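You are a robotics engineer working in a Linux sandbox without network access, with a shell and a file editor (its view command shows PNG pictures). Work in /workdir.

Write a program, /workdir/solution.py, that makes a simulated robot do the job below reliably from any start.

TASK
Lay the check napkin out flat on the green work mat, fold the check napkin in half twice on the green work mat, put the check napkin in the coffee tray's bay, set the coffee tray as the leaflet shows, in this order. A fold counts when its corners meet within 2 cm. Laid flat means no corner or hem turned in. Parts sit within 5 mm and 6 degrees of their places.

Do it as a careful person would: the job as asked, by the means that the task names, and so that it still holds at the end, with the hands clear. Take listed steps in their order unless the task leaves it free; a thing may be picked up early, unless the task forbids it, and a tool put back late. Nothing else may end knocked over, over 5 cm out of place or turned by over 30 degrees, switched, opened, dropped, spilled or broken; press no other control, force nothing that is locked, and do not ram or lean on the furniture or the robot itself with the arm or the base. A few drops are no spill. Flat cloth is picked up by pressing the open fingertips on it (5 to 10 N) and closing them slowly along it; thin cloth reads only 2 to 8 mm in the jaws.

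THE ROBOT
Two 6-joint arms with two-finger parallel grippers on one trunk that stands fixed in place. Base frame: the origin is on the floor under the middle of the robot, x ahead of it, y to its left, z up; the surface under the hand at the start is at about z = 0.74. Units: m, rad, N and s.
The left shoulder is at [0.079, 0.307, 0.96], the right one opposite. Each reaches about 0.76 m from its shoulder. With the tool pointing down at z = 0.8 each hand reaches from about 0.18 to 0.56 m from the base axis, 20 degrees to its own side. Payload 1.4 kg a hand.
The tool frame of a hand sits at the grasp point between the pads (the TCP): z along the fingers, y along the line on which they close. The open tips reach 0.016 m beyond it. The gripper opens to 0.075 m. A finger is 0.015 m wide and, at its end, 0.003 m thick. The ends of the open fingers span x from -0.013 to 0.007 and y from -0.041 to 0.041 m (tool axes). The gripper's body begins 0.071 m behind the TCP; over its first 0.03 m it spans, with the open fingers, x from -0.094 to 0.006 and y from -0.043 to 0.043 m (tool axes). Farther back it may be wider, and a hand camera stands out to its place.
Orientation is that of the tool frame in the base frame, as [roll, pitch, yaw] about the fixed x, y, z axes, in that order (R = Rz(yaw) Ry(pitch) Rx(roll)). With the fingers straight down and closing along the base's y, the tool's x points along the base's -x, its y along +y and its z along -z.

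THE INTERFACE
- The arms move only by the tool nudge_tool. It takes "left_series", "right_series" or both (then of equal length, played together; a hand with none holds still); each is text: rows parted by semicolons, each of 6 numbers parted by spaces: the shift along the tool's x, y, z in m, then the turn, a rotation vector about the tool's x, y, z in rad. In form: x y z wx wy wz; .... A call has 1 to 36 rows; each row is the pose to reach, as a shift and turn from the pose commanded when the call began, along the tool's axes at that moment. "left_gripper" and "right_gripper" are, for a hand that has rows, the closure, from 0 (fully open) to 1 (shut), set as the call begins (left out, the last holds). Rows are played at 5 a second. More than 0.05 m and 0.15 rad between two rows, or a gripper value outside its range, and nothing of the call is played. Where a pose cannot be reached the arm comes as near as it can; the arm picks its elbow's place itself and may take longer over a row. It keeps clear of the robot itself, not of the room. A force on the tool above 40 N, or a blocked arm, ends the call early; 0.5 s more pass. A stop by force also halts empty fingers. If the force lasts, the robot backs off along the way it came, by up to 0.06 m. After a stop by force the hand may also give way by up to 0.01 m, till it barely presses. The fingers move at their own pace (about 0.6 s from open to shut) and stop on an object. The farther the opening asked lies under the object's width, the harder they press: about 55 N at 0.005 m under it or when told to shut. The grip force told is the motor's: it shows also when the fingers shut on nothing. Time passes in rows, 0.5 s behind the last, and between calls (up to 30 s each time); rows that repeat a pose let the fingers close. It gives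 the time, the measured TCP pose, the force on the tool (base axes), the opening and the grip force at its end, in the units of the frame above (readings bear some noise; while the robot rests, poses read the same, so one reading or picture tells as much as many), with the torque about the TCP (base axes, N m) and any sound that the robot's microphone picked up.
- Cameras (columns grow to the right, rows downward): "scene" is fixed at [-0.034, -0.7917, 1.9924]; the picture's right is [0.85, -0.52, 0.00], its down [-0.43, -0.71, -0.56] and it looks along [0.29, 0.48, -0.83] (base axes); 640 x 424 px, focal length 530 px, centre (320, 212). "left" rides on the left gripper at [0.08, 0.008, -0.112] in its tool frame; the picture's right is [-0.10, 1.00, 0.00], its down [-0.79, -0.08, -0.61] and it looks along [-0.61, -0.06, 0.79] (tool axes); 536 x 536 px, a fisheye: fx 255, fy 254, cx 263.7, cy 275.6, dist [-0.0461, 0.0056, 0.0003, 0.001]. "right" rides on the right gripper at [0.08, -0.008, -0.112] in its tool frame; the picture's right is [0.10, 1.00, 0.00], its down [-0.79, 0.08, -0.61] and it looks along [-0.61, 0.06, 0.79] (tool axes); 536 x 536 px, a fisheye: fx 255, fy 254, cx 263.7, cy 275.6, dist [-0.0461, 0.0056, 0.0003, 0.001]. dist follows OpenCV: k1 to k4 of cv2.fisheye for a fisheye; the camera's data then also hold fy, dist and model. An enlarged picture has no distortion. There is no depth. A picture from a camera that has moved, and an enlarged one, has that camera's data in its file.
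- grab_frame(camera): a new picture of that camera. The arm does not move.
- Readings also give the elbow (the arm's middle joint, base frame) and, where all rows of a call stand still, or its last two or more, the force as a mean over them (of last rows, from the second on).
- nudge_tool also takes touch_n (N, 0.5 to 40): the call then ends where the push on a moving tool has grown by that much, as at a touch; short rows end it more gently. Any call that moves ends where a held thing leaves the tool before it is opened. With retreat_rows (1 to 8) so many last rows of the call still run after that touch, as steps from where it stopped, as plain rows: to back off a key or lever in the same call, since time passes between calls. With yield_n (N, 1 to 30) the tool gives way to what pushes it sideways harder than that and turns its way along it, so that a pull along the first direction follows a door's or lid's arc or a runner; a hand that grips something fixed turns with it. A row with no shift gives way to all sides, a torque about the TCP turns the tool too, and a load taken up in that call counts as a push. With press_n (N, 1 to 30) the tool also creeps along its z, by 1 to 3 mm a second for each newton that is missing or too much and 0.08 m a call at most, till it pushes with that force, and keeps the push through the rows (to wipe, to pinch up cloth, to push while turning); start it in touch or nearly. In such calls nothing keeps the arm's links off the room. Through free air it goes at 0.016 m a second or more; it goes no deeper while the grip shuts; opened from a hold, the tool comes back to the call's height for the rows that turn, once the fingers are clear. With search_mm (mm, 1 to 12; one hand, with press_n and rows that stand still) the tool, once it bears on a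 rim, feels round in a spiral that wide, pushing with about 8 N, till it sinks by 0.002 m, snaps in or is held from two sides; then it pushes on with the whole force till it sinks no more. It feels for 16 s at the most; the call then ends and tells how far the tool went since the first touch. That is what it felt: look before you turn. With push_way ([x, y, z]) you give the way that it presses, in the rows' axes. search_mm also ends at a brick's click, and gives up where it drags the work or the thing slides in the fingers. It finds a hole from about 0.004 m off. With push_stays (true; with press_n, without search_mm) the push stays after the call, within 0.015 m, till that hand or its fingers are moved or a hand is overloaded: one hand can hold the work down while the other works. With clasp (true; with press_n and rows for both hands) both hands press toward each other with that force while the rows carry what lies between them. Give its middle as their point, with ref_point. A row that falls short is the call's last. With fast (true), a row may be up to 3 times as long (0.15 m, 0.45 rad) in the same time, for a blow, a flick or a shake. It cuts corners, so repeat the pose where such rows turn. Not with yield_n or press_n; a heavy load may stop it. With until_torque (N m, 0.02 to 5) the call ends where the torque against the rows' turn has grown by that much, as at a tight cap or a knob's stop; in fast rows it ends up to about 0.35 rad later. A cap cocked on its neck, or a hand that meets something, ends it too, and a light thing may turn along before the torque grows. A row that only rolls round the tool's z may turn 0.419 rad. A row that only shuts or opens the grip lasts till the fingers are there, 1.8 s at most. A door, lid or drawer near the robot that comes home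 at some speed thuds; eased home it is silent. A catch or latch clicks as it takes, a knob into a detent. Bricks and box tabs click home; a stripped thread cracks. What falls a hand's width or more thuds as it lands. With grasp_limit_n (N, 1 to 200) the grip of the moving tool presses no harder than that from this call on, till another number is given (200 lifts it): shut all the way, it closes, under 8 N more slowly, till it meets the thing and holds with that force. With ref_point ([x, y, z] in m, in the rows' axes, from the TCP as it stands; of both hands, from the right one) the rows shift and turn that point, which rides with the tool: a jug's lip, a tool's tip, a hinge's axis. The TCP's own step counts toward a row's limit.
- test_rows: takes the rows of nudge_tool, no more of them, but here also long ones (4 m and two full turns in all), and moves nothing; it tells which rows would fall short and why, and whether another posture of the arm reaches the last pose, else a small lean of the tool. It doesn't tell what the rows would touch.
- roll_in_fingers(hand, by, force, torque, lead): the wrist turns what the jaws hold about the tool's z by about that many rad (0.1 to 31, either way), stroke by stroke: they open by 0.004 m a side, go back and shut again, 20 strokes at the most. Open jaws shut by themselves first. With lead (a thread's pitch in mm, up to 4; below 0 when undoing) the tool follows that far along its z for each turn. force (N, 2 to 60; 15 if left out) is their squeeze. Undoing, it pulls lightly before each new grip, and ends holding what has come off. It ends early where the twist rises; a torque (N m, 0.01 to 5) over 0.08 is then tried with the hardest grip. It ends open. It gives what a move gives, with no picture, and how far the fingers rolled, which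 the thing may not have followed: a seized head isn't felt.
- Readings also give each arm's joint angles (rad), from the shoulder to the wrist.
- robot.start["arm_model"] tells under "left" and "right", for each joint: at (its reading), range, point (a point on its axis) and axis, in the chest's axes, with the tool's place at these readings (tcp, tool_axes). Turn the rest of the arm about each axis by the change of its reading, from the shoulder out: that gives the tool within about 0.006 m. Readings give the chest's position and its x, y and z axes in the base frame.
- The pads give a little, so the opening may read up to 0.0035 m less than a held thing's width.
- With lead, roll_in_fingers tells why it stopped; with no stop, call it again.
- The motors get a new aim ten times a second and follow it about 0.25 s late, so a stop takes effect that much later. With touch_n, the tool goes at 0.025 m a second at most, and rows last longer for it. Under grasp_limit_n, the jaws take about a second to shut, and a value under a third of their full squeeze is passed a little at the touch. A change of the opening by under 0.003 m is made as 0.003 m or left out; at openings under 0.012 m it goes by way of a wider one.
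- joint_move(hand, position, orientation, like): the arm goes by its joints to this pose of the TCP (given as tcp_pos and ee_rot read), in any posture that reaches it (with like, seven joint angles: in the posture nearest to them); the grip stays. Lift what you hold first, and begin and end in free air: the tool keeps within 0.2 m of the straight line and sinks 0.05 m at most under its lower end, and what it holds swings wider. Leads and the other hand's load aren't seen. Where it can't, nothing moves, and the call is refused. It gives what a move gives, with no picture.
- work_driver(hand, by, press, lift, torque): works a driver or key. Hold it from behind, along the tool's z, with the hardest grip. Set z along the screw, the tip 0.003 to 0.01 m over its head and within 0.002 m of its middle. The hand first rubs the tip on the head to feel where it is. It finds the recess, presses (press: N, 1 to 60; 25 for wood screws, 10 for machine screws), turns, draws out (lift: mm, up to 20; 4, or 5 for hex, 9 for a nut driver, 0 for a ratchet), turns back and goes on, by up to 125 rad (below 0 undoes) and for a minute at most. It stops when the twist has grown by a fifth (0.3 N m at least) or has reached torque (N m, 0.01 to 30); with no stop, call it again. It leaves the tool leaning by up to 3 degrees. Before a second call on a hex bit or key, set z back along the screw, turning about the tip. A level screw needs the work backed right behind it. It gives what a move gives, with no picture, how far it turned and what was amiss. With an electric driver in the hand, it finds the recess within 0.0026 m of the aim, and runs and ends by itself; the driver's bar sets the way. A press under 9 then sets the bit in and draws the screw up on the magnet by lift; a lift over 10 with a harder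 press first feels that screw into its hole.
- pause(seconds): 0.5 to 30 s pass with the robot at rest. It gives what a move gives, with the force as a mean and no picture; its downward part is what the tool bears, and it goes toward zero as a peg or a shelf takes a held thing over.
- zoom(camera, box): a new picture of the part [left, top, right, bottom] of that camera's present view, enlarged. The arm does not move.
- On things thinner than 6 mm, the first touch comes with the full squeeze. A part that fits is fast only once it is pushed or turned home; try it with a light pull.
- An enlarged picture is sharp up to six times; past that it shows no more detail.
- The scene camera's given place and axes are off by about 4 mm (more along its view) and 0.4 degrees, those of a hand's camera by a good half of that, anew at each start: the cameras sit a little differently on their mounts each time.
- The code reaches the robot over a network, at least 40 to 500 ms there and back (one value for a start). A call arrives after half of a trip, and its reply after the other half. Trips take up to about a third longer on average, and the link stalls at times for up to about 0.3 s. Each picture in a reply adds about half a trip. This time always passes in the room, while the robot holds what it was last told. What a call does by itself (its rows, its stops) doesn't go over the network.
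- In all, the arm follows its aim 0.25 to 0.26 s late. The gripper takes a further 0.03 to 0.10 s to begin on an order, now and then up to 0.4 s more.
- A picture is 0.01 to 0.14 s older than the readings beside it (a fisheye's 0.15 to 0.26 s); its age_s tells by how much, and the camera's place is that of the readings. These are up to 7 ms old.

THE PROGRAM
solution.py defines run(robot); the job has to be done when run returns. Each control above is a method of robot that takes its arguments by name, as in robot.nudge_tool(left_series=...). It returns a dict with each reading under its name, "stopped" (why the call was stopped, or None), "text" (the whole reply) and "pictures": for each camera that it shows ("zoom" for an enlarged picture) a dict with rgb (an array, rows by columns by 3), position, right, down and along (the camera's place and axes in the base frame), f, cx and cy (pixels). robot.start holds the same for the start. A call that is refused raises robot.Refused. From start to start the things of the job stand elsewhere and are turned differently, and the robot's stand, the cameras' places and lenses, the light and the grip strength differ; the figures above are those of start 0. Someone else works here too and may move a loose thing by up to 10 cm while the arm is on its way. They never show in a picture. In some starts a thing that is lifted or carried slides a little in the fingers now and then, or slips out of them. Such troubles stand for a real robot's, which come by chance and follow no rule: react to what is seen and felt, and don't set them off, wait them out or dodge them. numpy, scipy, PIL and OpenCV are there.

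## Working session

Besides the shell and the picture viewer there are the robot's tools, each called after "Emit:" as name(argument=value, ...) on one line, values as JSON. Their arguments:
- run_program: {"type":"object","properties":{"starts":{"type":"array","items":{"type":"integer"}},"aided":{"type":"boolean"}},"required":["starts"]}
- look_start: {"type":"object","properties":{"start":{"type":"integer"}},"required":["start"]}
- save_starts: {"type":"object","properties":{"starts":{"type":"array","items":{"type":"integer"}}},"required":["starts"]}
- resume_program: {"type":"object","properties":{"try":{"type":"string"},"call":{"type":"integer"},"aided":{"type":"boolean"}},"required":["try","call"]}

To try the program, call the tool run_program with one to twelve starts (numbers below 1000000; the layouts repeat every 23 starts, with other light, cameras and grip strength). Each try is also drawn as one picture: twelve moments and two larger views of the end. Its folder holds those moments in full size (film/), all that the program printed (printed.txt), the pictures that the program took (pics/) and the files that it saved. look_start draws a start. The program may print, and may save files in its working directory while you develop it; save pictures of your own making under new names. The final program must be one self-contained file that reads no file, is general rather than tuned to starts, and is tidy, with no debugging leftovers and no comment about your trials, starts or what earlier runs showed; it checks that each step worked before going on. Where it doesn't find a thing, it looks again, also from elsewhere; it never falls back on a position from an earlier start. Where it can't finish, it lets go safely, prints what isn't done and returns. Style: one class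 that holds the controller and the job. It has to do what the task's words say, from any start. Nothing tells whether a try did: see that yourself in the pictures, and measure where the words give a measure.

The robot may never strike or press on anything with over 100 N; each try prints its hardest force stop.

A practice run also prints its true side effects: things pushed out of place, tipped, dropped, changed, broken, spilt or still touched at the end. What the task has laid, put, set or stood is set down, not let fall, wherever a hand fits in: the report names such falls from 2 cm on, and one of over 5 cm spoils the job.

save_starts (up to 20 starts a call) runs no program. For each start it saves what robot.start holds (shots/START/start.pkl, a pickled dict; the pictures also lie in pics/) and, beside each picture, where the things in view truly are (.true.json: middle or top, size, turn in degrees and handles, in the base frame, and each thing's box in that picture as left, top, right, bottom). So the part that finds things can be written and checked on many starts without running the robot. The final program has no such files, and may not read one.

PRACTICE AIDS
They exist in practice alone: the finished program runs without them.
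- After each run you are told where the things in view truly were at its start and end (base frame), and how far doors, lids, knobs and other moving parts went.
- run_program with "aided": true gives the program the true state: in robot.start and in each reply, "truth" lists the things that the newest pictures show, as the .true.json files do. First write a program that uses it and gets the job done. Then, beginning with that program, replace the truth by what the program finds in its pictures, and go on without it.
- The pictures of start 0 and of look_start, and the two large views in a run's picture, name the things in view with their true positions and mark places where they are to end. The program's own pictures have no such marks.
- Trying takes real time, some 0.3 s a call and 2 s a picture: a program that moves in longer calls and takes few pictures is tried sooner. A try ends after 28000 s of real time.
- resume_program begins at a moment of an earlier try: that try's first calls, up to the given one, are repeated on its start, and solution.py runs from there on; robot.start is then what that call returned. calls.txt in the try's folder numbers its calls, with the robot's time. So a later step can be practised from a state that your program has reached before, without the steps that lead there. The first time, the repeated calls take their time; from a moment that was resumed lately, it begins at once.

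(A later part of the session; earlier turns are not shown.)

View /workdir/v/a.png

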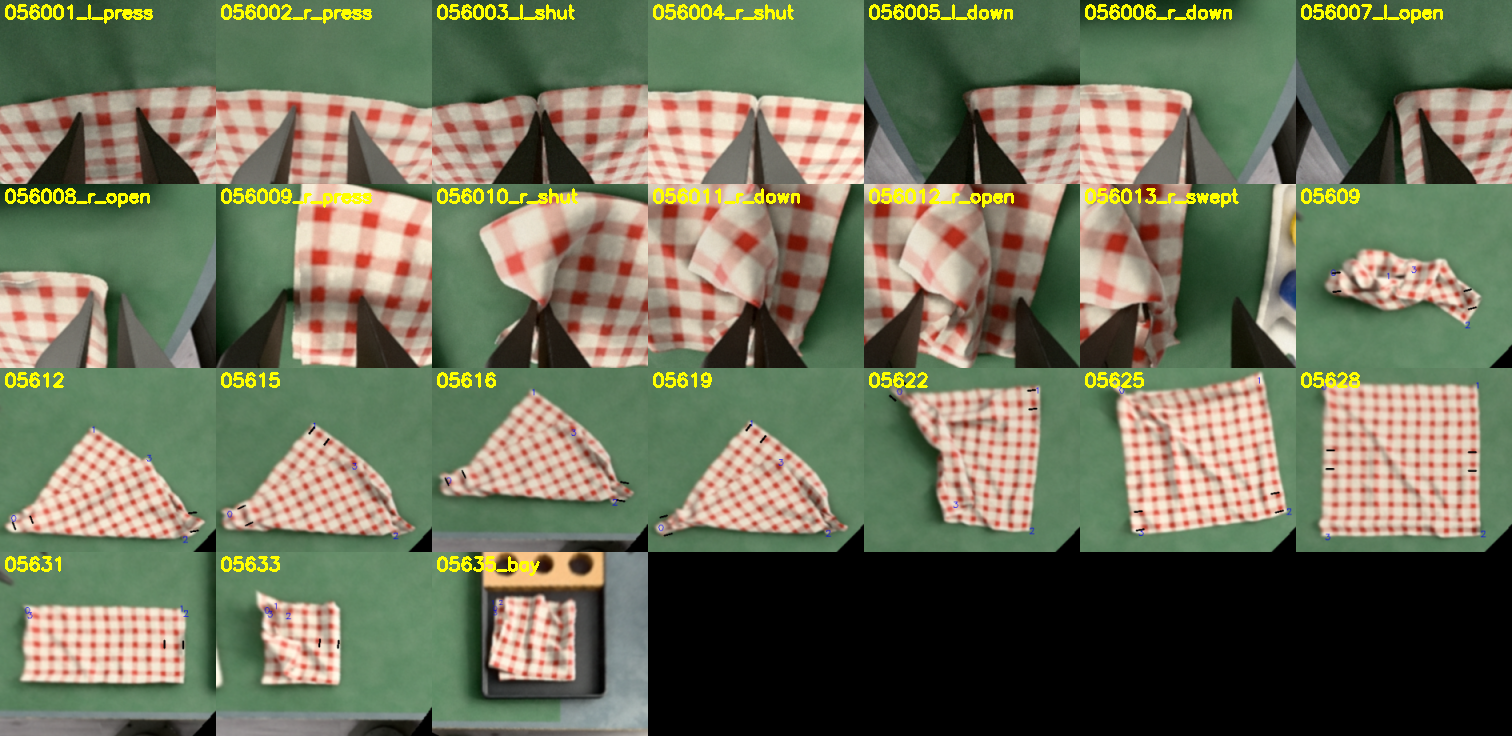

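```bash
cd /workdir && ls && wc -l src/* && cat src/a_head.py src/b_geom.py
```

```text
__pycache__
cal.pkl
core0.py
core1.py
cz.py
e.py
e10.py
e11.py
e2.py
e3.py
e4.py
e5.py
e6.py
e7.py
e8.py
e9.py
ex.py
ex2.py
ex3.py
kin.py
lib.py
log.txt
mk.sh
mont.py
pics
res.sh
runs
seq.py
shots
show.py
snaps.py
solution.py
src
start0
t1.py
t10.py
t11.py
t12.py
t13.py
t14.py
t15.py
t16.py
t17.py
t18.py
t19.py
t2.py
t20.py
t21.py
t22.py
t3.py
t4.py
t5.py
t6.py
t7.py
t8.py
t9.py
v
vis.py
   45 src/a_head.py
  192 src/b_geom.py
   89 src/c_tray.py
  164 src/d_napkin.py
   82 src/dev.py
  364 src/k_motion.py
  237 src/l_cloth.py
 1173 total
"""Lay a napkin flat, fold it twice, put it in the coffee tray's bay and set the tray.

Lengths are in metres. Headings and leans given as plain numbers are in degrees. A hand's pose
is (place of the fingertips, tool axes), both in the base frame and corrected by the calibration.
"""
from itertools import permutations

import cv2
import numpy as np
from scipy.ndimage import binary_fill_holes, map_coordinates
from scipy.optimize import least_squares
from scipy.spatial.transform import Rotation

HANDS = ("left", "right")
SIDE = {"left": 1, "right": -1}
UP = np.array([0.0, 0.0, 1.0])
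TABLE = 0.74
CLEAR = TABLE + 0.115           # fingertips at this height pass over everything on the mat
MAT_DEPTH = 0.51

# The arms.
TIP = 0.016                     # from the TCP to the fingertips
JAW = 0.075
JOINTS = [0, 1, 3, 4, 5, 6]     # the readings also list a joint that never moves
STIFFNESS = np.array([80.0, 80.0, 80.0, 10.0, 10.0, 10.0])
FRICTION_LAG = np.array([0.004, 0.013, 0.010, 0.008, 0.005, 0.007])
# How far off an arm may be: its joints, its fingertips at the home pose, its camera's mount.
ARM_SPREAD = np.array([0.008, 0.012, 0.016, 0.05, 0.025, 0.04] + [0.003] * 6)

# The coffee tray, in its own frame: x from its middle toward the cork insert.
TRAY_HALF = np.array([0.215, 0.125])
BAY = -0.095
BAY_FLOOR = TABLE + 0.006
CORK_TOP = TABLE + 0.018
CORK_SPAN = (0.020, 0.208, 0.118)
HOLES = {"far left": (0.155, 0.075, 0.023), "far middle": (0.155, 0.0, 0.028),
         "far right": (0.155, -0.075, 0.023), "near left": (0.065, 0.075, 0.026),
         "near middle": (0.065, 0.0, 0.022), "near right": (0.065, -0.075, 0.026)}
CROCKERY_HALF = np.array([0.18, 0.095])


NAPKIN = 0.328
CHECK = 0.0296                  # the period of its pattern
SCOOP = 0.054                   # the jaws' opening that takes all layers at an edge
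CELL = 0.002                    # of the maps in which it is measured

# ---------------------------------------------------------------- geometry

def rotation(vector):
    return Rotation.from_rotvec(vector).as_matrix()


def rotation_vector(matrix):
    return Rotation.from_matrix(matrix).as_rotvec()


def about_z(degrees):
    return rotation(np.multiply.outer(np.radians(degrees), UP))


def length(vector):
    return np.linalg.norm(vector, axis=-1)


def unit(vector):
    return vector / (length(vector)[..., None] + 1e-12)


def way(degrees):
    """The level unit vector with this heading."""
    return np.stack([np.cos(np.radians(degrees)), np.sin(np.radians(degrees))], -1)


def heading_of(vector):
    return np.degrees(np.arctan2(vector[..., 1], vector[..., 0]))


def wrap(degrees):
    return (degrees + 180) % 360 - 180


def at_height(place, z):
    place = np.asarray(place, float)[..., :2]
    return np.concatenate([place, np.zeros_like(place[..., :1]) + np.asarray(z)[..., None]], -1)


def placed(pose, points):
    """Points of a thing's own frame in the base frame, for its pose (x, y, heading)."""
    return pose[:2] + np.asarray(points, float)[..., :2] @ about_z(pose[2])[:2, :2].T


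def pointing(heading, lean=0.0, tilt=0.0):
    """Tool axes: fingers down and closing across the heading; the tips lean ahead and tilt left."""
    return (about_z(heading) @ rotation([np.radians(tilt), 0, 0]) @ rotation([0, -np.radians(lean), 0])
            @ np.diag([-1.0, 1.0, -1.0]))


def standing(place, z, heading, lean=0.0, tilt=0.0):
    """The pose in which the lowest edge of the fingertips stands z above the table at a place."""
    axes = pointing(heading, lean, tilt)
    return at_height(place, TABLE + z) - 0.005 * min(1, lean / 10) * axes[:, 0], axes


def forward(arm, joints):
    """TCP, tool axes, joint points and joint axes as the motors read them, for rows of angles."""
    turn = np.tile(np.eye(3), (len(joints), 1, 1))
    shift = np.zeros((len(joints), 3))
    points, axes = [], []
    for axis, point, angle in zip(arm["axis"], arm["point"], (joints - arm["at"]).T):
        points.append(turn @ point + shift)
        axes.append(turn @ axis)
        step = rotation(angle[:, None] * axis)
        shift = shift + np.einsum("nij,nj->ni", turn, point - step @ point)
        turn = turn @ step
    return turn @ arm["tcp"] + shift, turn @ arm["axes"], np.stack(points, 1), np.stack(axes, 1)


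def true_pose(arm, joints, error):
    """Fingertips, tool axes and Jacobian, given the joints' offsets and the arm's shift."""
    tcp, axes, points, joint_axes = forward(arm, joints + error[:6])
    tip = tcp + TIP * axes[:, :, 2]
    return tip + error[6:9], axes, np.concatenate([np.cross(joint_axes, tip[:, None] - points), joint_axes], 2)


def inverse(arm, tips, axes):
    """Joint angles for rows of poses, and which of them the arm reaches with room to spare."""
    tips, axes = np.reshape(tips, (-1, 3)), np.reshape(axes, (-1, 3, 3))
    bearing = heading_of(tips - arm["point"][0])
    joints = np.tile([0, 0.5, 1.5, 0.8, 1.57, 0], (len(tips), 1))
    joints[:, 0] = np.radians(bearing) * arm["axis"][0, 2]
    roll = np.radians(wrap(heading_of(axes[:, :, 1]) - 90 - bearing))
    joints[:, 5] = -np.clip(roll, -2, 2) * np.sign(arm["axis"][5] @ arm["axes"][:, 2])
    weight = np.array([1, 1, 1, 0.2, 0.2, 0.2])
    for _ in range(14):
        tip, now, jacobian = true_pose(arm, joints, arm["error"])
        miss = np.c_[tips - tip, rotation_vector(axes @ now.transpose(0, 2, 1))] * weight
        if length(miss).max() < 3e-5:
            break
        jacobian = jacobian * weight
        normal = jacobian @ jacobian.transpose(0, 2, 1) + 1e-5 * np.eye(6)
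        step = np.linalg.solve(normal, jacobian @ miss[..., None])[..., 0]
        step *= np.minimum(1, 0.5 / (np.abs(step).max(1, keepdims=True) + 1e-9))
        joints = np.clip(joints + step, arm["low"], arm["high"])
    return joints, length(miss) < 4e-4


def leaning_inverse(arm, tips, axes):
    """As inverse, but the tool leans away from the shoulder as far as each pose needs."""
    joints, reached = inverse(arm, tips, axes)
    short = np.flatnonzero(~reached)
    if len(short):
        angles = np.radians(np.arange(3, 76, 3))
        across = unit(np.cross(tips[short] - arm["point"][0], UP))
        leans = rotation((across[:, None] * angles[:, None]).reshape(-1, 3))
        found, good = inverse(arm, np.repeat(tips[short], len(angles), 0),
                              leans @ np.repeat(axes[short], len(angles), 0))
        good = good.reshape(len(short), -1)
        joints[short] = found.reshape(len(short), -1, 6)[np.arange(len(short)), good.argmax(1)]
        reached[short] = good.any(1)
    return joints, reached


# ---------------------------------------------------------------- pictures

def project(view, points):
    """Pixels (column, row) of points; far outside the picture where the lens can't see them."""
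    local = (np.asarray(points, float) - view["position"]) @ view["axes"].T
    radius = np.hypot(local[..., 0], local[..., 1]) + 1e-12
    angle = np.arctan2(radius, local[..., 2])
    if "dist" in view:
        spread = angle * np.polyval(np.r_[view["dist"][::-1], 1], angle ** 2)
        spread = np.where(spread < 0.98 * len(view["rgb"]) / 2 / view["f"], spread, 50)
    else:
        spread = np.tan(np.minimum(angle, 1.5))
    focal = np.array([view["f"], view.get("fy", view["f"])])
    return local[..., :2] * (spread / radius)[..., None] * focal + [view["cx"], view["cy"]]


def sample(image, pixels):
    return map_coordinates(image, np.moveaxis(pixels, -1, 0)[::-1], order=1)


def shifted(view, change, pivot):
    """The view with its camera turned about the pivot by change[:3] and moved by change[3:]."""
    turn = rotation(change[:3])
    return {**view, "axes": view["axes"] @ turn.T,
            "position": pivot + turn @ (view["position"] - pivot) + change[3:]}


def grid(middle, half, cell):
    """Level places round a middle; x grows with the row and y with the column."""
    xs, ys = (np.arange(-round(h / cell), round(h / cell) + 1) * cell for h in np.ones(2) * half)
    return np.stack(np.meshgrid(xs + middle[0], ys + middle[1], indexing="ij"), -1)


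def from_above(view, places, z):
    """The colours that the view shows at a grid of places on one level; black where unseen."""
    pixels = project(view, at_height(places, z)).astype(np.float32)
    return cv2.remap(view["rgb"], pixels, None, cv2.INTER_LINEAR).astype(np.float32)


def tints(rgb):
    """Red and blue against green, as logarithms: they change little with the light's strength."""
    logs = np.log(rgb.astype(np.float32) + 8)
    return logs[..., 0] - logs[..., 1], logs[..., 2] - logs[..., 1]


def best_match(image, places, pattern, half, headings, margin):
    """Score and pose (x, y, heading) at which a pattern, a function of own places, fits best."""
    cell = places[1, 0, 0] - places[0, 0, 0]
    inside = ((places > places[0, 0] + margin) & (places < places[-1, -1] - margin)).all(-1)
    own = grid((0, 0), half, cell)
    best = (-1.0, None)
    for heading in headings:
        value = pattern(own @ about_z(heading)[:2, :2])
        known = ~np.isnan(value)
        value = np.where(known, value - np.nanmean(value), 0).astype(np.float32)
        mask = known.astype(np.float32)
        total, squares, product = (cv2.filter2D(a, -1, b, borderType=cv2.BORDER_CONSTANT) for a, b
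                                   in ((image, mask), (image ** 2, mask), (image, value)))
        spread = np.maximum(squares - total ** 2 / mask.sum(), 0.01 * mask.sum() * image.var())
        score = inside * product / np.sqrt(spread * (value ** 2).sum() + 1e-9)
        peak = np.unravel_index(score.argmax(), score.shape)
        if score[peak] > best[0]:
            best = (score[peak], np.r_[places[peak], heading])
    return best


def edge_profiles(image, view, points, outward, reach):
    """Each outline point's pixel, the picture's direction across it, and the values that way."""
    pixels = project(view, points)
    along = project(view, points + 1e-3 * np.cross(outward, UP)) - pixels
    across = unit(along[:, ::-1] * [1, -1])
    across *= np.sign(((project(view, points + 1e-3 * outward) - pixels) * across).sum(1))[:, None]
    offsets = np.arange(-reach, reach + 0.01, 0.25)
    return pixels, across, offsets, sample(image, pixels[:, None] + offsets[:, None] * across[:, None])
```

```bash
cd /workdir && cat src/k_motion.py
```

```text
class Trouble(Exception):
    """A step did not work."""


class CoffeeJob:
    """Controls the two arms and does the job."""

    def __init__(self, robot):
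        self.robot = robot
        self.reply = robot.start
        self.arms = {hand: self.make_arm(hand) for hand in HANDS}
        self.mounts = {hand: self.mount(hand, robot.start["pictures"][hand]) for hand in HANDS}
        self.goal = {}
        self.sightings = []     # of the cork insert; the calibration rests on them
        self.trays = []         # each pose in which the coffee tray was seen, the present one last
        self.tray_moved = True
        self.mat_edge = None
        self.crockery = None
        for hand in HANDS:
            self.take_reading_as_goal(hand)

    # ------------------------------------------------------------ moving

    def make_arm(self, hand):
        model, chest = self.reply["arm_model"][hand], np.array(self.reply["chest position"])
        limits = np.array(model["range"])[JOINTS]
        arm = {"at": np.array(model["at"])[JOINTS], "axis": unit(np.array(model["axis"])[JOINTS]),
               "point": np.array(model["point"])[JOINTS] + chest, "tcp": model["tcp"] + chest,
               "axes": Rotation.from_matrix(np.transpose(model["tool_axes"])).as_matrix(),
               "low": limits[:, 0] + [0.1, 0.1, 0.45, 0.1, 0.1, 0.06],
               "high": limits[:, 1] - [0.1, 0.1, 0.1, 0.07, 0.1, 0.06], "error": np.zeros(12)}
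        return {**arm, "home": inverse(arm, [0.35, 0.3 * SIDE[hand], 0.9], pointing(0))[0]}

    def shoulder(self, hand):
        return self.arms[hand]["point"][0, :2]

    def reading(self, hand):
        """Joint angles, TCP and tool axes as the motors tell them."""
        return (np.array(self.reply[f"{hand}_joint angles"])[JOINTS],
                np.array(self.reply[f"{hand}_tcp_pos"]),
                Rotation.from_euler("xyz", self.reply[f"{hand}_ee_rot"]).as_matrix())

    def corrected(self, hand, reading, error):
        joints, tcp, axes = reading
        model_tcp, model_axes = forward(self.arms[hand], joints[None])[:2]
        tip, true_axes, _ = true_pose(self.arms[hand], joints[None], error)
        return tip[0] + tcp - model_tcp[0], true_axes[0] @ model_axes[0].T @ axes

    def pose(self, hand):
        return self.corrected(hand, self.reading(hand), self.arms[hand]["error"])

    def width(self, hand):
        return self.reply[f"{hand}_grip_width"]

    def take_reading_as_goal(self, hand):
        joints, tcp, axes = self.reading(hand)
        self.arms[hand].update(joints=joints, sent=joints, aim=(tcp, axes), lag=np.zeros(6))
        self.goal[hand] = self.pose(hand)

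    def move(self, paths, pace=0.045, hold=0, opening=None, push=None, **options):
        """Lead hands through poses, in step with each other. Paths maps a hand to one pose or to
        a list; opening maps a hand to its jaws' width; push to a force that it ends with."""
        paths = {h: path if isinstance(path, list) else [path] for h, path in paths.items()}
        rows = {hand: [self.goal[hand]] for hand in paths}
        for targets in zip(*paths.values()):
            legs = [(rows[hand][-1], target) for hand, target in zip(paths, targets)]
            turns = [rotation_vector(start[1].T @ end[1]) for start, end in legs]
            count = int(np.ceil(max(1, *(length(end[0] - start[0]) / pace for start, end in legs),
                                    *(length(turn) / 0.13 for turn in turns))))
            for hand, (start, end), turn in zip(paths, legs, turns):
                rows[hand] += [(start[0] + share * (end[0] - start[0]), start[1] @ rotation(share * turn))
                               for share in np.arange(1, count + 1) / count]
        plans = {hand: leaning_inverse(self.arms[hand], *map(np.array, zip(*rows[hand][1:])))
                 for hand in paths}
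        if not all(reached.all() for _, reached in plans.values()):
            raise Trouble("a pose is out of reach")
        series = {}
        for hand, (joints, _) in plans.items():
            arm, series[hand] = self.arms[hand], []
            for row in joints:
                arm["lag"] = np.clip(arm["lag"] + row - arm["joints"], -FRICTION_LAG, FRICTION_LAG)
                arm["joints"] = row
                series[hand].append(row + arm["lag"])
            if push and hand in push:
                jacobian = true_pose(arm, joints[-1:], arm["error"])[2][0]
                bend = jacobian[:, :3] @ push[hand] / STIFFNESS
                series[hand][-1] = series[hand][-1] + (len(joints) == 1) * bend
                series[hand] += [series[hand][-1] + share * bend for share in (0.5, 1.0) if len(joints) > 1]
            self.goal[hand] = rows[hand][-1]
        count = max(map(len, series.values())) + hold
        self.play({hand: joints + joints[-1:] * (count - len(joints))
                   for hand, joints in series.items()}, opening, **options)

    def play(self, series, opening=None, slips=False, **options):
        """Send rows of joint angles as tool poses, within the limits of a row and of a call."""
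        knots = {h: np.array([self.arms[h]["sent"], *rows]) for h, rows in series.items()}
        needs = []
        for hand, joints in knots.items():
            tcp, axes = forward(self.arms[hand], joints)[:2]
            needs += [length(np.diff(tcp, axis=0)) / 0.047,
                      length(rotation_vector(axes[:-1].transpose(0, 2, 1) @ axes[1:])) / 0.142]
        counts = np.maximum(np.ceil(np.max(needs, 0)), 1).astype(int)
        fine = {hand: np.vstack([np.linspace(a, b, n + 1)[1:] for a, b, n in zip(q, q[1:], counts)])
                for hand, q in knots.items()}
        for hand, width in (opening or {}).items():
            options[f"{hand}_gripper"] = float(np.clip(1 - width / JAW, 0, 1))
        for first in range(0, counts.sum(), 36):
            for hand, joints in fine.items():
                arm, joints = self.arms[hand], joints[first:first + 36]
                tcp, axes = forward(arm, joints)[:2]
                start, frame = arm["aim"]
                rows = np.c_[(tcp - start) @ frame, rotation_vector(frame.T @ axes)]
                options[f"{hand}_series"] = ";".join(" ".join(f"{v:.6f}" for v in row) for row in rows)
                arm.update(sent=joints[-1], aim=(tcp[-1], axes[-1]))
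            self.reply = self.robot.nudge_tool(**options)
            if self.reply["stopped"] or any("out of reach" in key for key in self.reply):
                for hand in series:
                    self.take_reading_as_goal(hand)
                if slips and "left the tool" in (self.reply["stopped"] or ""):
                    self.pr("SLIP")
                    return self.play({hand: [joints[-1]] for hand, joints in fine.items()})
                raise Trouble(self.reply["stopped"] or "an arm fell short")

    def jaws(self, opening, rows=1, **options):
        self.play({hand: [self.arms[hand]["sent"]] * rows for hand in opening}, opening, **options)

    def settle(self, hands, within=0.002, tries=3):
        """Work against the joints' friction till the fingertips stand over their goals."""
        for _ in range(tries):
            series = {}
            for hand in hands:
                arm, (tip, axes) = self.arms[hand], self.pose(hand)
                want, want_axes, jacobian = (x[0] for x in true_pose(arm, arm["joints"][None], arm["error"]))
                if length((want - tip) * [1, 1, 0.4]) > within:
                    miss = np.linalg.solve(jacobian.T, np.r_[want - tip, rotation_vector(want_axes @ axes.T)])
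                    trail = (arm["sent"] - arm["joints"] + miss) * np.sign(miss)
                    lag = np.sign(miss) * np.clip(trail, 0.7 * FRICTION_LAG, 3 * FRICTION_LAG)
                    arm["lag"] = np.where(np.abs(miss) > 0.002, lag, arm["sent"] - arm["joints"])
                    series[hand] = [arm["joints"] + arm["lag"]]
            if not series:
                return
            self.play(series)

    def raised(self, hand, z=CLEAR):
        tip, axes = self.goal[hand]
        return at_height(tip, max(tip[2], z)), axes

    def travel(self, targets, height=CLEAR, **options):
        """Go up, across and down to poses."""
        self.move({hand: [self.raised(hand, height), (at_height(tip, max(tip[2], height)), axes), (tip, axes)]
                   for hand, (tip, axes) in targets.items()}, **options)

    def parked(self, hand):
        return at_height(self.shoulder(hand) + 0.24 * way(35 * SIDE[hand]), 0.97), pointing(20 * SIDE[hand], 10)

    def stance(self, hand, place, headings, heights=(TABLE, CLEAR), lean_cost=0.7, most_lean=45):
        """The cheapest (heading, lean) in which the hand reaches a place at these heights, or None.
        Headings holds (heading, cost) pairs."""
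        bearing = heading_of(place[:2] - self.shoulder(hand))
        options = sorted((cost + lean_cost * lean + 0.1 * abs(wrap(heading - bearing)), wrap(heading), lean)
                         for heading, cost in headings if abs(wrap(heading - bearing)) < 108
                         for lean in range(0, most_lean + 1, 5))
        if not options:
            return None
        axes = np.array([pointing(heading, lean) for _, heading, lean in options])
        good = np.all([inverse(self.arms[hand], np.tile(at_height(place, z), (len(axes), 1)), axes)[1]
                       for z in heights], 0)
        return options[good.argmax()][1:] if good.any() else None

    # ------------------------------------------------------------ looking

    def look(self, camera):
        """A new view, taken at rest; a hand camera's place is corrected by the calibration."""
        for _ in range(4):
            picture = self.robot.grab_frame(camera=camera)["pictures"][camera]
            view = {**picture, "camera": camera,
                    "axes": np.array([picture[axis] for axis in ("right", "down", "along")])}
            if camera == "scene":
                return view
            view.update(reading=self.reading(camera), opening=self.width(camera), mount=self.mount(camera, picture))
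            if length(view["mount"][0] - self.mounts[camera][0]) < 0.001:
                break
            self.reply = self.robot.pause(seconds=0.5)
        return self.calibrated(view)

    def mount(self, hand, picture):
        """Where a hand's camera sits, from the fingertips and in the tool's axes."""
        _, tcp, axes = self.reading(hand)
        return ((picture["position"] - tcp) @ axes - [0, 0, TIP],
                np.array([picture[axis] for axis in ("right", "down", "along")]) @ axes)

    def calibrated(self, view):
        hand = view["camera"]
        if hand == "scene":
            return view
        error = self.arms[hand]["error"]
        tip, axes = self.corrected(hand, view["reading"], error)
        return {**view, "hand": (tip, axes), "position": tip + axes @ (view["mount"][0] + error[9:]),
                "axes": view["mount"][1] @ axes.T}

    def viewpoint(self, hand, place, z=1.03, back=0.10, turn=0.0):
        """A pose from which the hand's camera sees a place clear of the fingers."""
        offset = place[:2] - self.shoulder(hand)
        reach = np.clip(length(offset) - back, 0.2, 0.42)
        lean = 20 + 60 * max(0, length(offset) - back - reach)
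        return (at_height(self.shoulder(hand) + reach * unit(offset), z),
                pointing(heading_of(offset) + turn, min(lean, 45)))

    @property
    def tray(self):
        return self.trays[-1]

    def cork_middle(self):
        return placed(self.tray, [np.mean(CORK_SPAN[:2]), 0])

    def sight_tray(self, view, guess=None):
        """Find the cork insert in a view and add that to the calibration. Gives the coffee tray's
        pose as found and the view with its camera fitted to that pose, or None."""
        camera = view["camera"]
        if guess is None and self.trays:
            guess = self.tray
        if guess is None:
            area = (0.65, -0.2), (0.2, 0.35), np.arange(-48, 49, 4)
        else:
            area = placed(guess, [np.mean(CORK_SPAN[:2]), 0]), (0.13, 0.13), guess[2] + np.arange(-32, 33, 4)
        known = camera == "scene" or any(s["camera"] == camera for s in self.sightings)
        trials = [view] if known else [shifted(view, np.r_[np.radians(tilt) * view["axes"][0], 0, 0, 0],
                                               view["hand"][0]) for tilt in (-8, -4, 0, 4, 8)]
        (score, tray), trial = max(((search_cork(t, *area), t) for t in trials), key=lambda r: r[0][0])
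        if score < 0.33:
            return None
        if camera == "scene":
            pivot, frame = at_height(tray, CORK_TOP), np.eye(3)
            leeway, noise = [0.002, 0.002, 0.1, 0.03, 0.03, 0.001], [1, 1, 0.008, 0.01, 0.01, 1]
        else:
            frame = trial["axes"].T @ view["mount"][1]
            pivot = trial["position"] - frame @ view["mount"][0]
            leeway, noise = [0.03 if known else 0.1] * 2 + [0.1, 0.03, 0.03, 0.015], [0.006] * 3 + [0.0012] * 3
        change, covariance, share, miss = fit_cork(trial, tray, pivot, np.array(leeway))
        if share < 0.9 - score or share < 0.35 or miss > 0.42:
            return None
        if not self.trays or (known and (length(tray[:2] - self.tray[:2]) > 0.035
                                         or abs(tray[2] - self.tray[2]) > 8)):
            self.tray_moved = True
        if self.tray_moved:
            self.trays.append(tray)
            self.tray_moved = False
        back = about_z(tray[2]).T
        self.sightings.append({
            "camera": camera, "reading": view.get("reading", (pivot, frame)), "tray": len(self.trays) - 1,
            "place": back @ (pivot + change[3:] - at_height(tray, 0.0)),
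            "axes": back @ rotation(change[:3]) @ frame,
            "weight": np.linalg.cholesky(np.linalg.inv(4 * covariance + np.diag(np.square(noise)))).T})
        self.calibrate()
        return tray, shifted(trial, change, pivot)

    def calibrate(self):
        """Fit both arms' errors and the coffee tray's poses to the sightings."""
        def misses(state):
            errors, out = dict(zip(HANDS, state[:24].reshape(2, 12))), []
            for arm, error in zip(self.arms.values(), errors.values()):
                at_home = np.diff(forward(arm, arm["home"] + [0 * error[:6], error[:6]])[0], axis=0)[0]
                out.append((error + np.r_[np.zeros(6), at_home, 0, 0, 0]) / ARM_SPREAD)
            for seen in self.sightings:
                tray, camera = state[24:].reshape(-1, 3)[seen["tray"]], seen["camera"]
                place, axes = seen["reading"][-2:]
                if camera != "scene":
                    place, axes = self.corrected(camera, seen["reading"], errors[camera])
                    place = place + axes @ errors[camera][9:]
                turn = about_z(tray[2])
                out.append(seen["weight"] @ np.r_[rotation_vector(turn @ seen["axes"] @ axes.T),
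                                                  turn @ seen["place"] + at_height(tray, 0.0) - place])
            return np.concatenate(out)

        start = np.concatenate([self.arms[hand]["error"] for hand in HANDS] + self.trays)
        scale = np.r_[ARM_SPREAD, ARM_SPREAD, [0.01, 0.01, 2] * len(self.trays)]
        state = least_squares(misses, start, loss="soft_l1", f_scale=2, x_scale=scale, max_nfev=6).x
        self.trays = list(state[24:].reshape(-1, 3))
        for hand, error in zip(HANDS, state[:24].reshape(2, 12)):
            self.arms[hand]["error"] = error

    def survey(self):
        """Find the coffee tray, the mat and the crockery tray, and calibrate both hands."""
        self.travel({hand: self.parked(hand) for hand in HANDS}, opening=dict.fromkeys(HANDS, JAW))
        views = [self.look("scene")]
        self.sight_tray(views[0])
        for hand, other in (("right", "left"), ("left", "right")):
            for attempt, (z, back, turn) in enumerate(((1.03, 0.14, 15), (0.98, 0.06, -15), (1.06, 0.18, 0),
                                                       (0.98, 0.02, 0), (1.06, 0.24, -25))):
                place = self.cork_middle() if self.trays else np.array([0.65, -0.4 + 0.1 * attempt])
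                self.travel({hand: self.viewpoint(hand, place, z, back, turn), other: self.parked(other)}, hold=1)
                views.append(self.look(hand))
                self.sight_tray(views[-1])
                if sum(seen["camera"] == hand for seen in self.sightings) == 2:
                    break
            else:
                raise Trouble(f"the {hand} hand's camera doesn't find the coffee tray")
        for place in ((0.42, 0.25), (0.42, 0.45), (0.5, 0.1)):
            self.travel({"left": self.viewpoint("left", np.array(place))}, hold=1)
            views.append(self.look("left"))
            self.mat_edge, self.crockery, score = survey_mat([self.calibrated(view) for view in views], self.tray)
            self.pr('MAT',self.mat_edge,self.crockery,score)
            if score > 0.5:
                return
        raise Trouble("the crockery tray isn't found")

    # ------------------------------------------------------------ sliding the coffee tray

    def find_tray(self, hand, guess=None):
        for z, back, turn in ((0.96, 0.12, 0), (1.04, 0.16, 20), (1.04, 0.08, -20)):
            cork = placed(self.tray if guess is None else guess, [np.mean(CORK_SPAN[:2]), 0])
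            self.travel({hand: self.viewpoint(hand, cork, z, back, turn)}, hold=1)
            if self.sight_tray(self.look(hand), guess) or self.sight_tray(self.look("scene"), guess):
                return
        raise Trouble("the coffee tray isn't found")

    def rim_grip(self, poses):
        """A place on the bay's rim and the tool's axes, both in the tray's frame, by which the
        right hand can lead the tray through these poses."""
        grips = [((x, side * 0.1215), 0) for x in (-0.06, -0.11, -0.16) for side in (-1, 1)]
        grips += [((-0.2115, 0.0), turn) for turn in (90, -90)]
        for lean in (0, 10, 20, 30):
            for place, turn in grips:
                tips = [at_height(placed(pose, place), z) for pose in poses for z in (TABLE + 0.008, CLEAR)]
                axes = [pointing(pose[2] + turn, lean) for pose in poses for _ in range(2)]
                if min(tip[0] for tip in tips) > 0.2 and inverse(self.arms["right"], tips, axes)[1].all():
                    return np.array(place), pointing(turn, lean)
        raise Trouble("the coffee tray's rim is out of reach")

    def slide_tray(self, target, within=0.02):
        """Slide the coffee tray over the table by its rim to a pose."""
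        hand = "right"
        for _ in range(4):
            if length(self.tray[:2] - target[:2]) < within and abs(self.tray[2] - target[2]) < 8:
                return
            nearer = min(self.tray[0], target[0])
            route = [np.r_[nearer, self.tray[1:]], np.r_[nearer, target[1:]], target]
            place, axes = self.rim_grip([self.tray] + route)

            def on_rim(pose, z=TABLE + 0.0095):
                return at_height(placed(pose, place), z), about_z(pose[2]) @ axes

            self.travel({hand: on_rim(self.tray, TABLE + 0.07), "left": self.parked("left")},
                        opening={hand: 0.036}, hold=1)
            planned = self.tray
            self.sight_tray(self.look(hand))
            if length(self.tray[:2] - planned[:2]) > 0.02:
                continue
            self.move({hand: [on_rim(self.tray, TABLE + 0.04), on_rim(self.tray)]}, pace=0.02)
            self.settle([hand], within=0.003, tries=2)
            self.jaws({hand: 0}, grasp_limit_n=200)
            if 0.003 < self.width(hand) < 0.012:
                start = self.tray
                steps = np.vstack([np.linspace(a, b, 6)[1:] for a, b in zip([start] + route, route)
                                   if length((b - a) * [1, 1, 0.002]) > 0.005])
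                self.move({hand: [on_rim(pose) for pose in steps]}, pace=0.025)
                guess = target
            else:
                guess = self.tray
            self.jaws({hand: 0.03})
            self.tray_moved = True
            self.find_tray(hand, guess)
        raise Trouble("the coffee tray doesn't go where it should")
```

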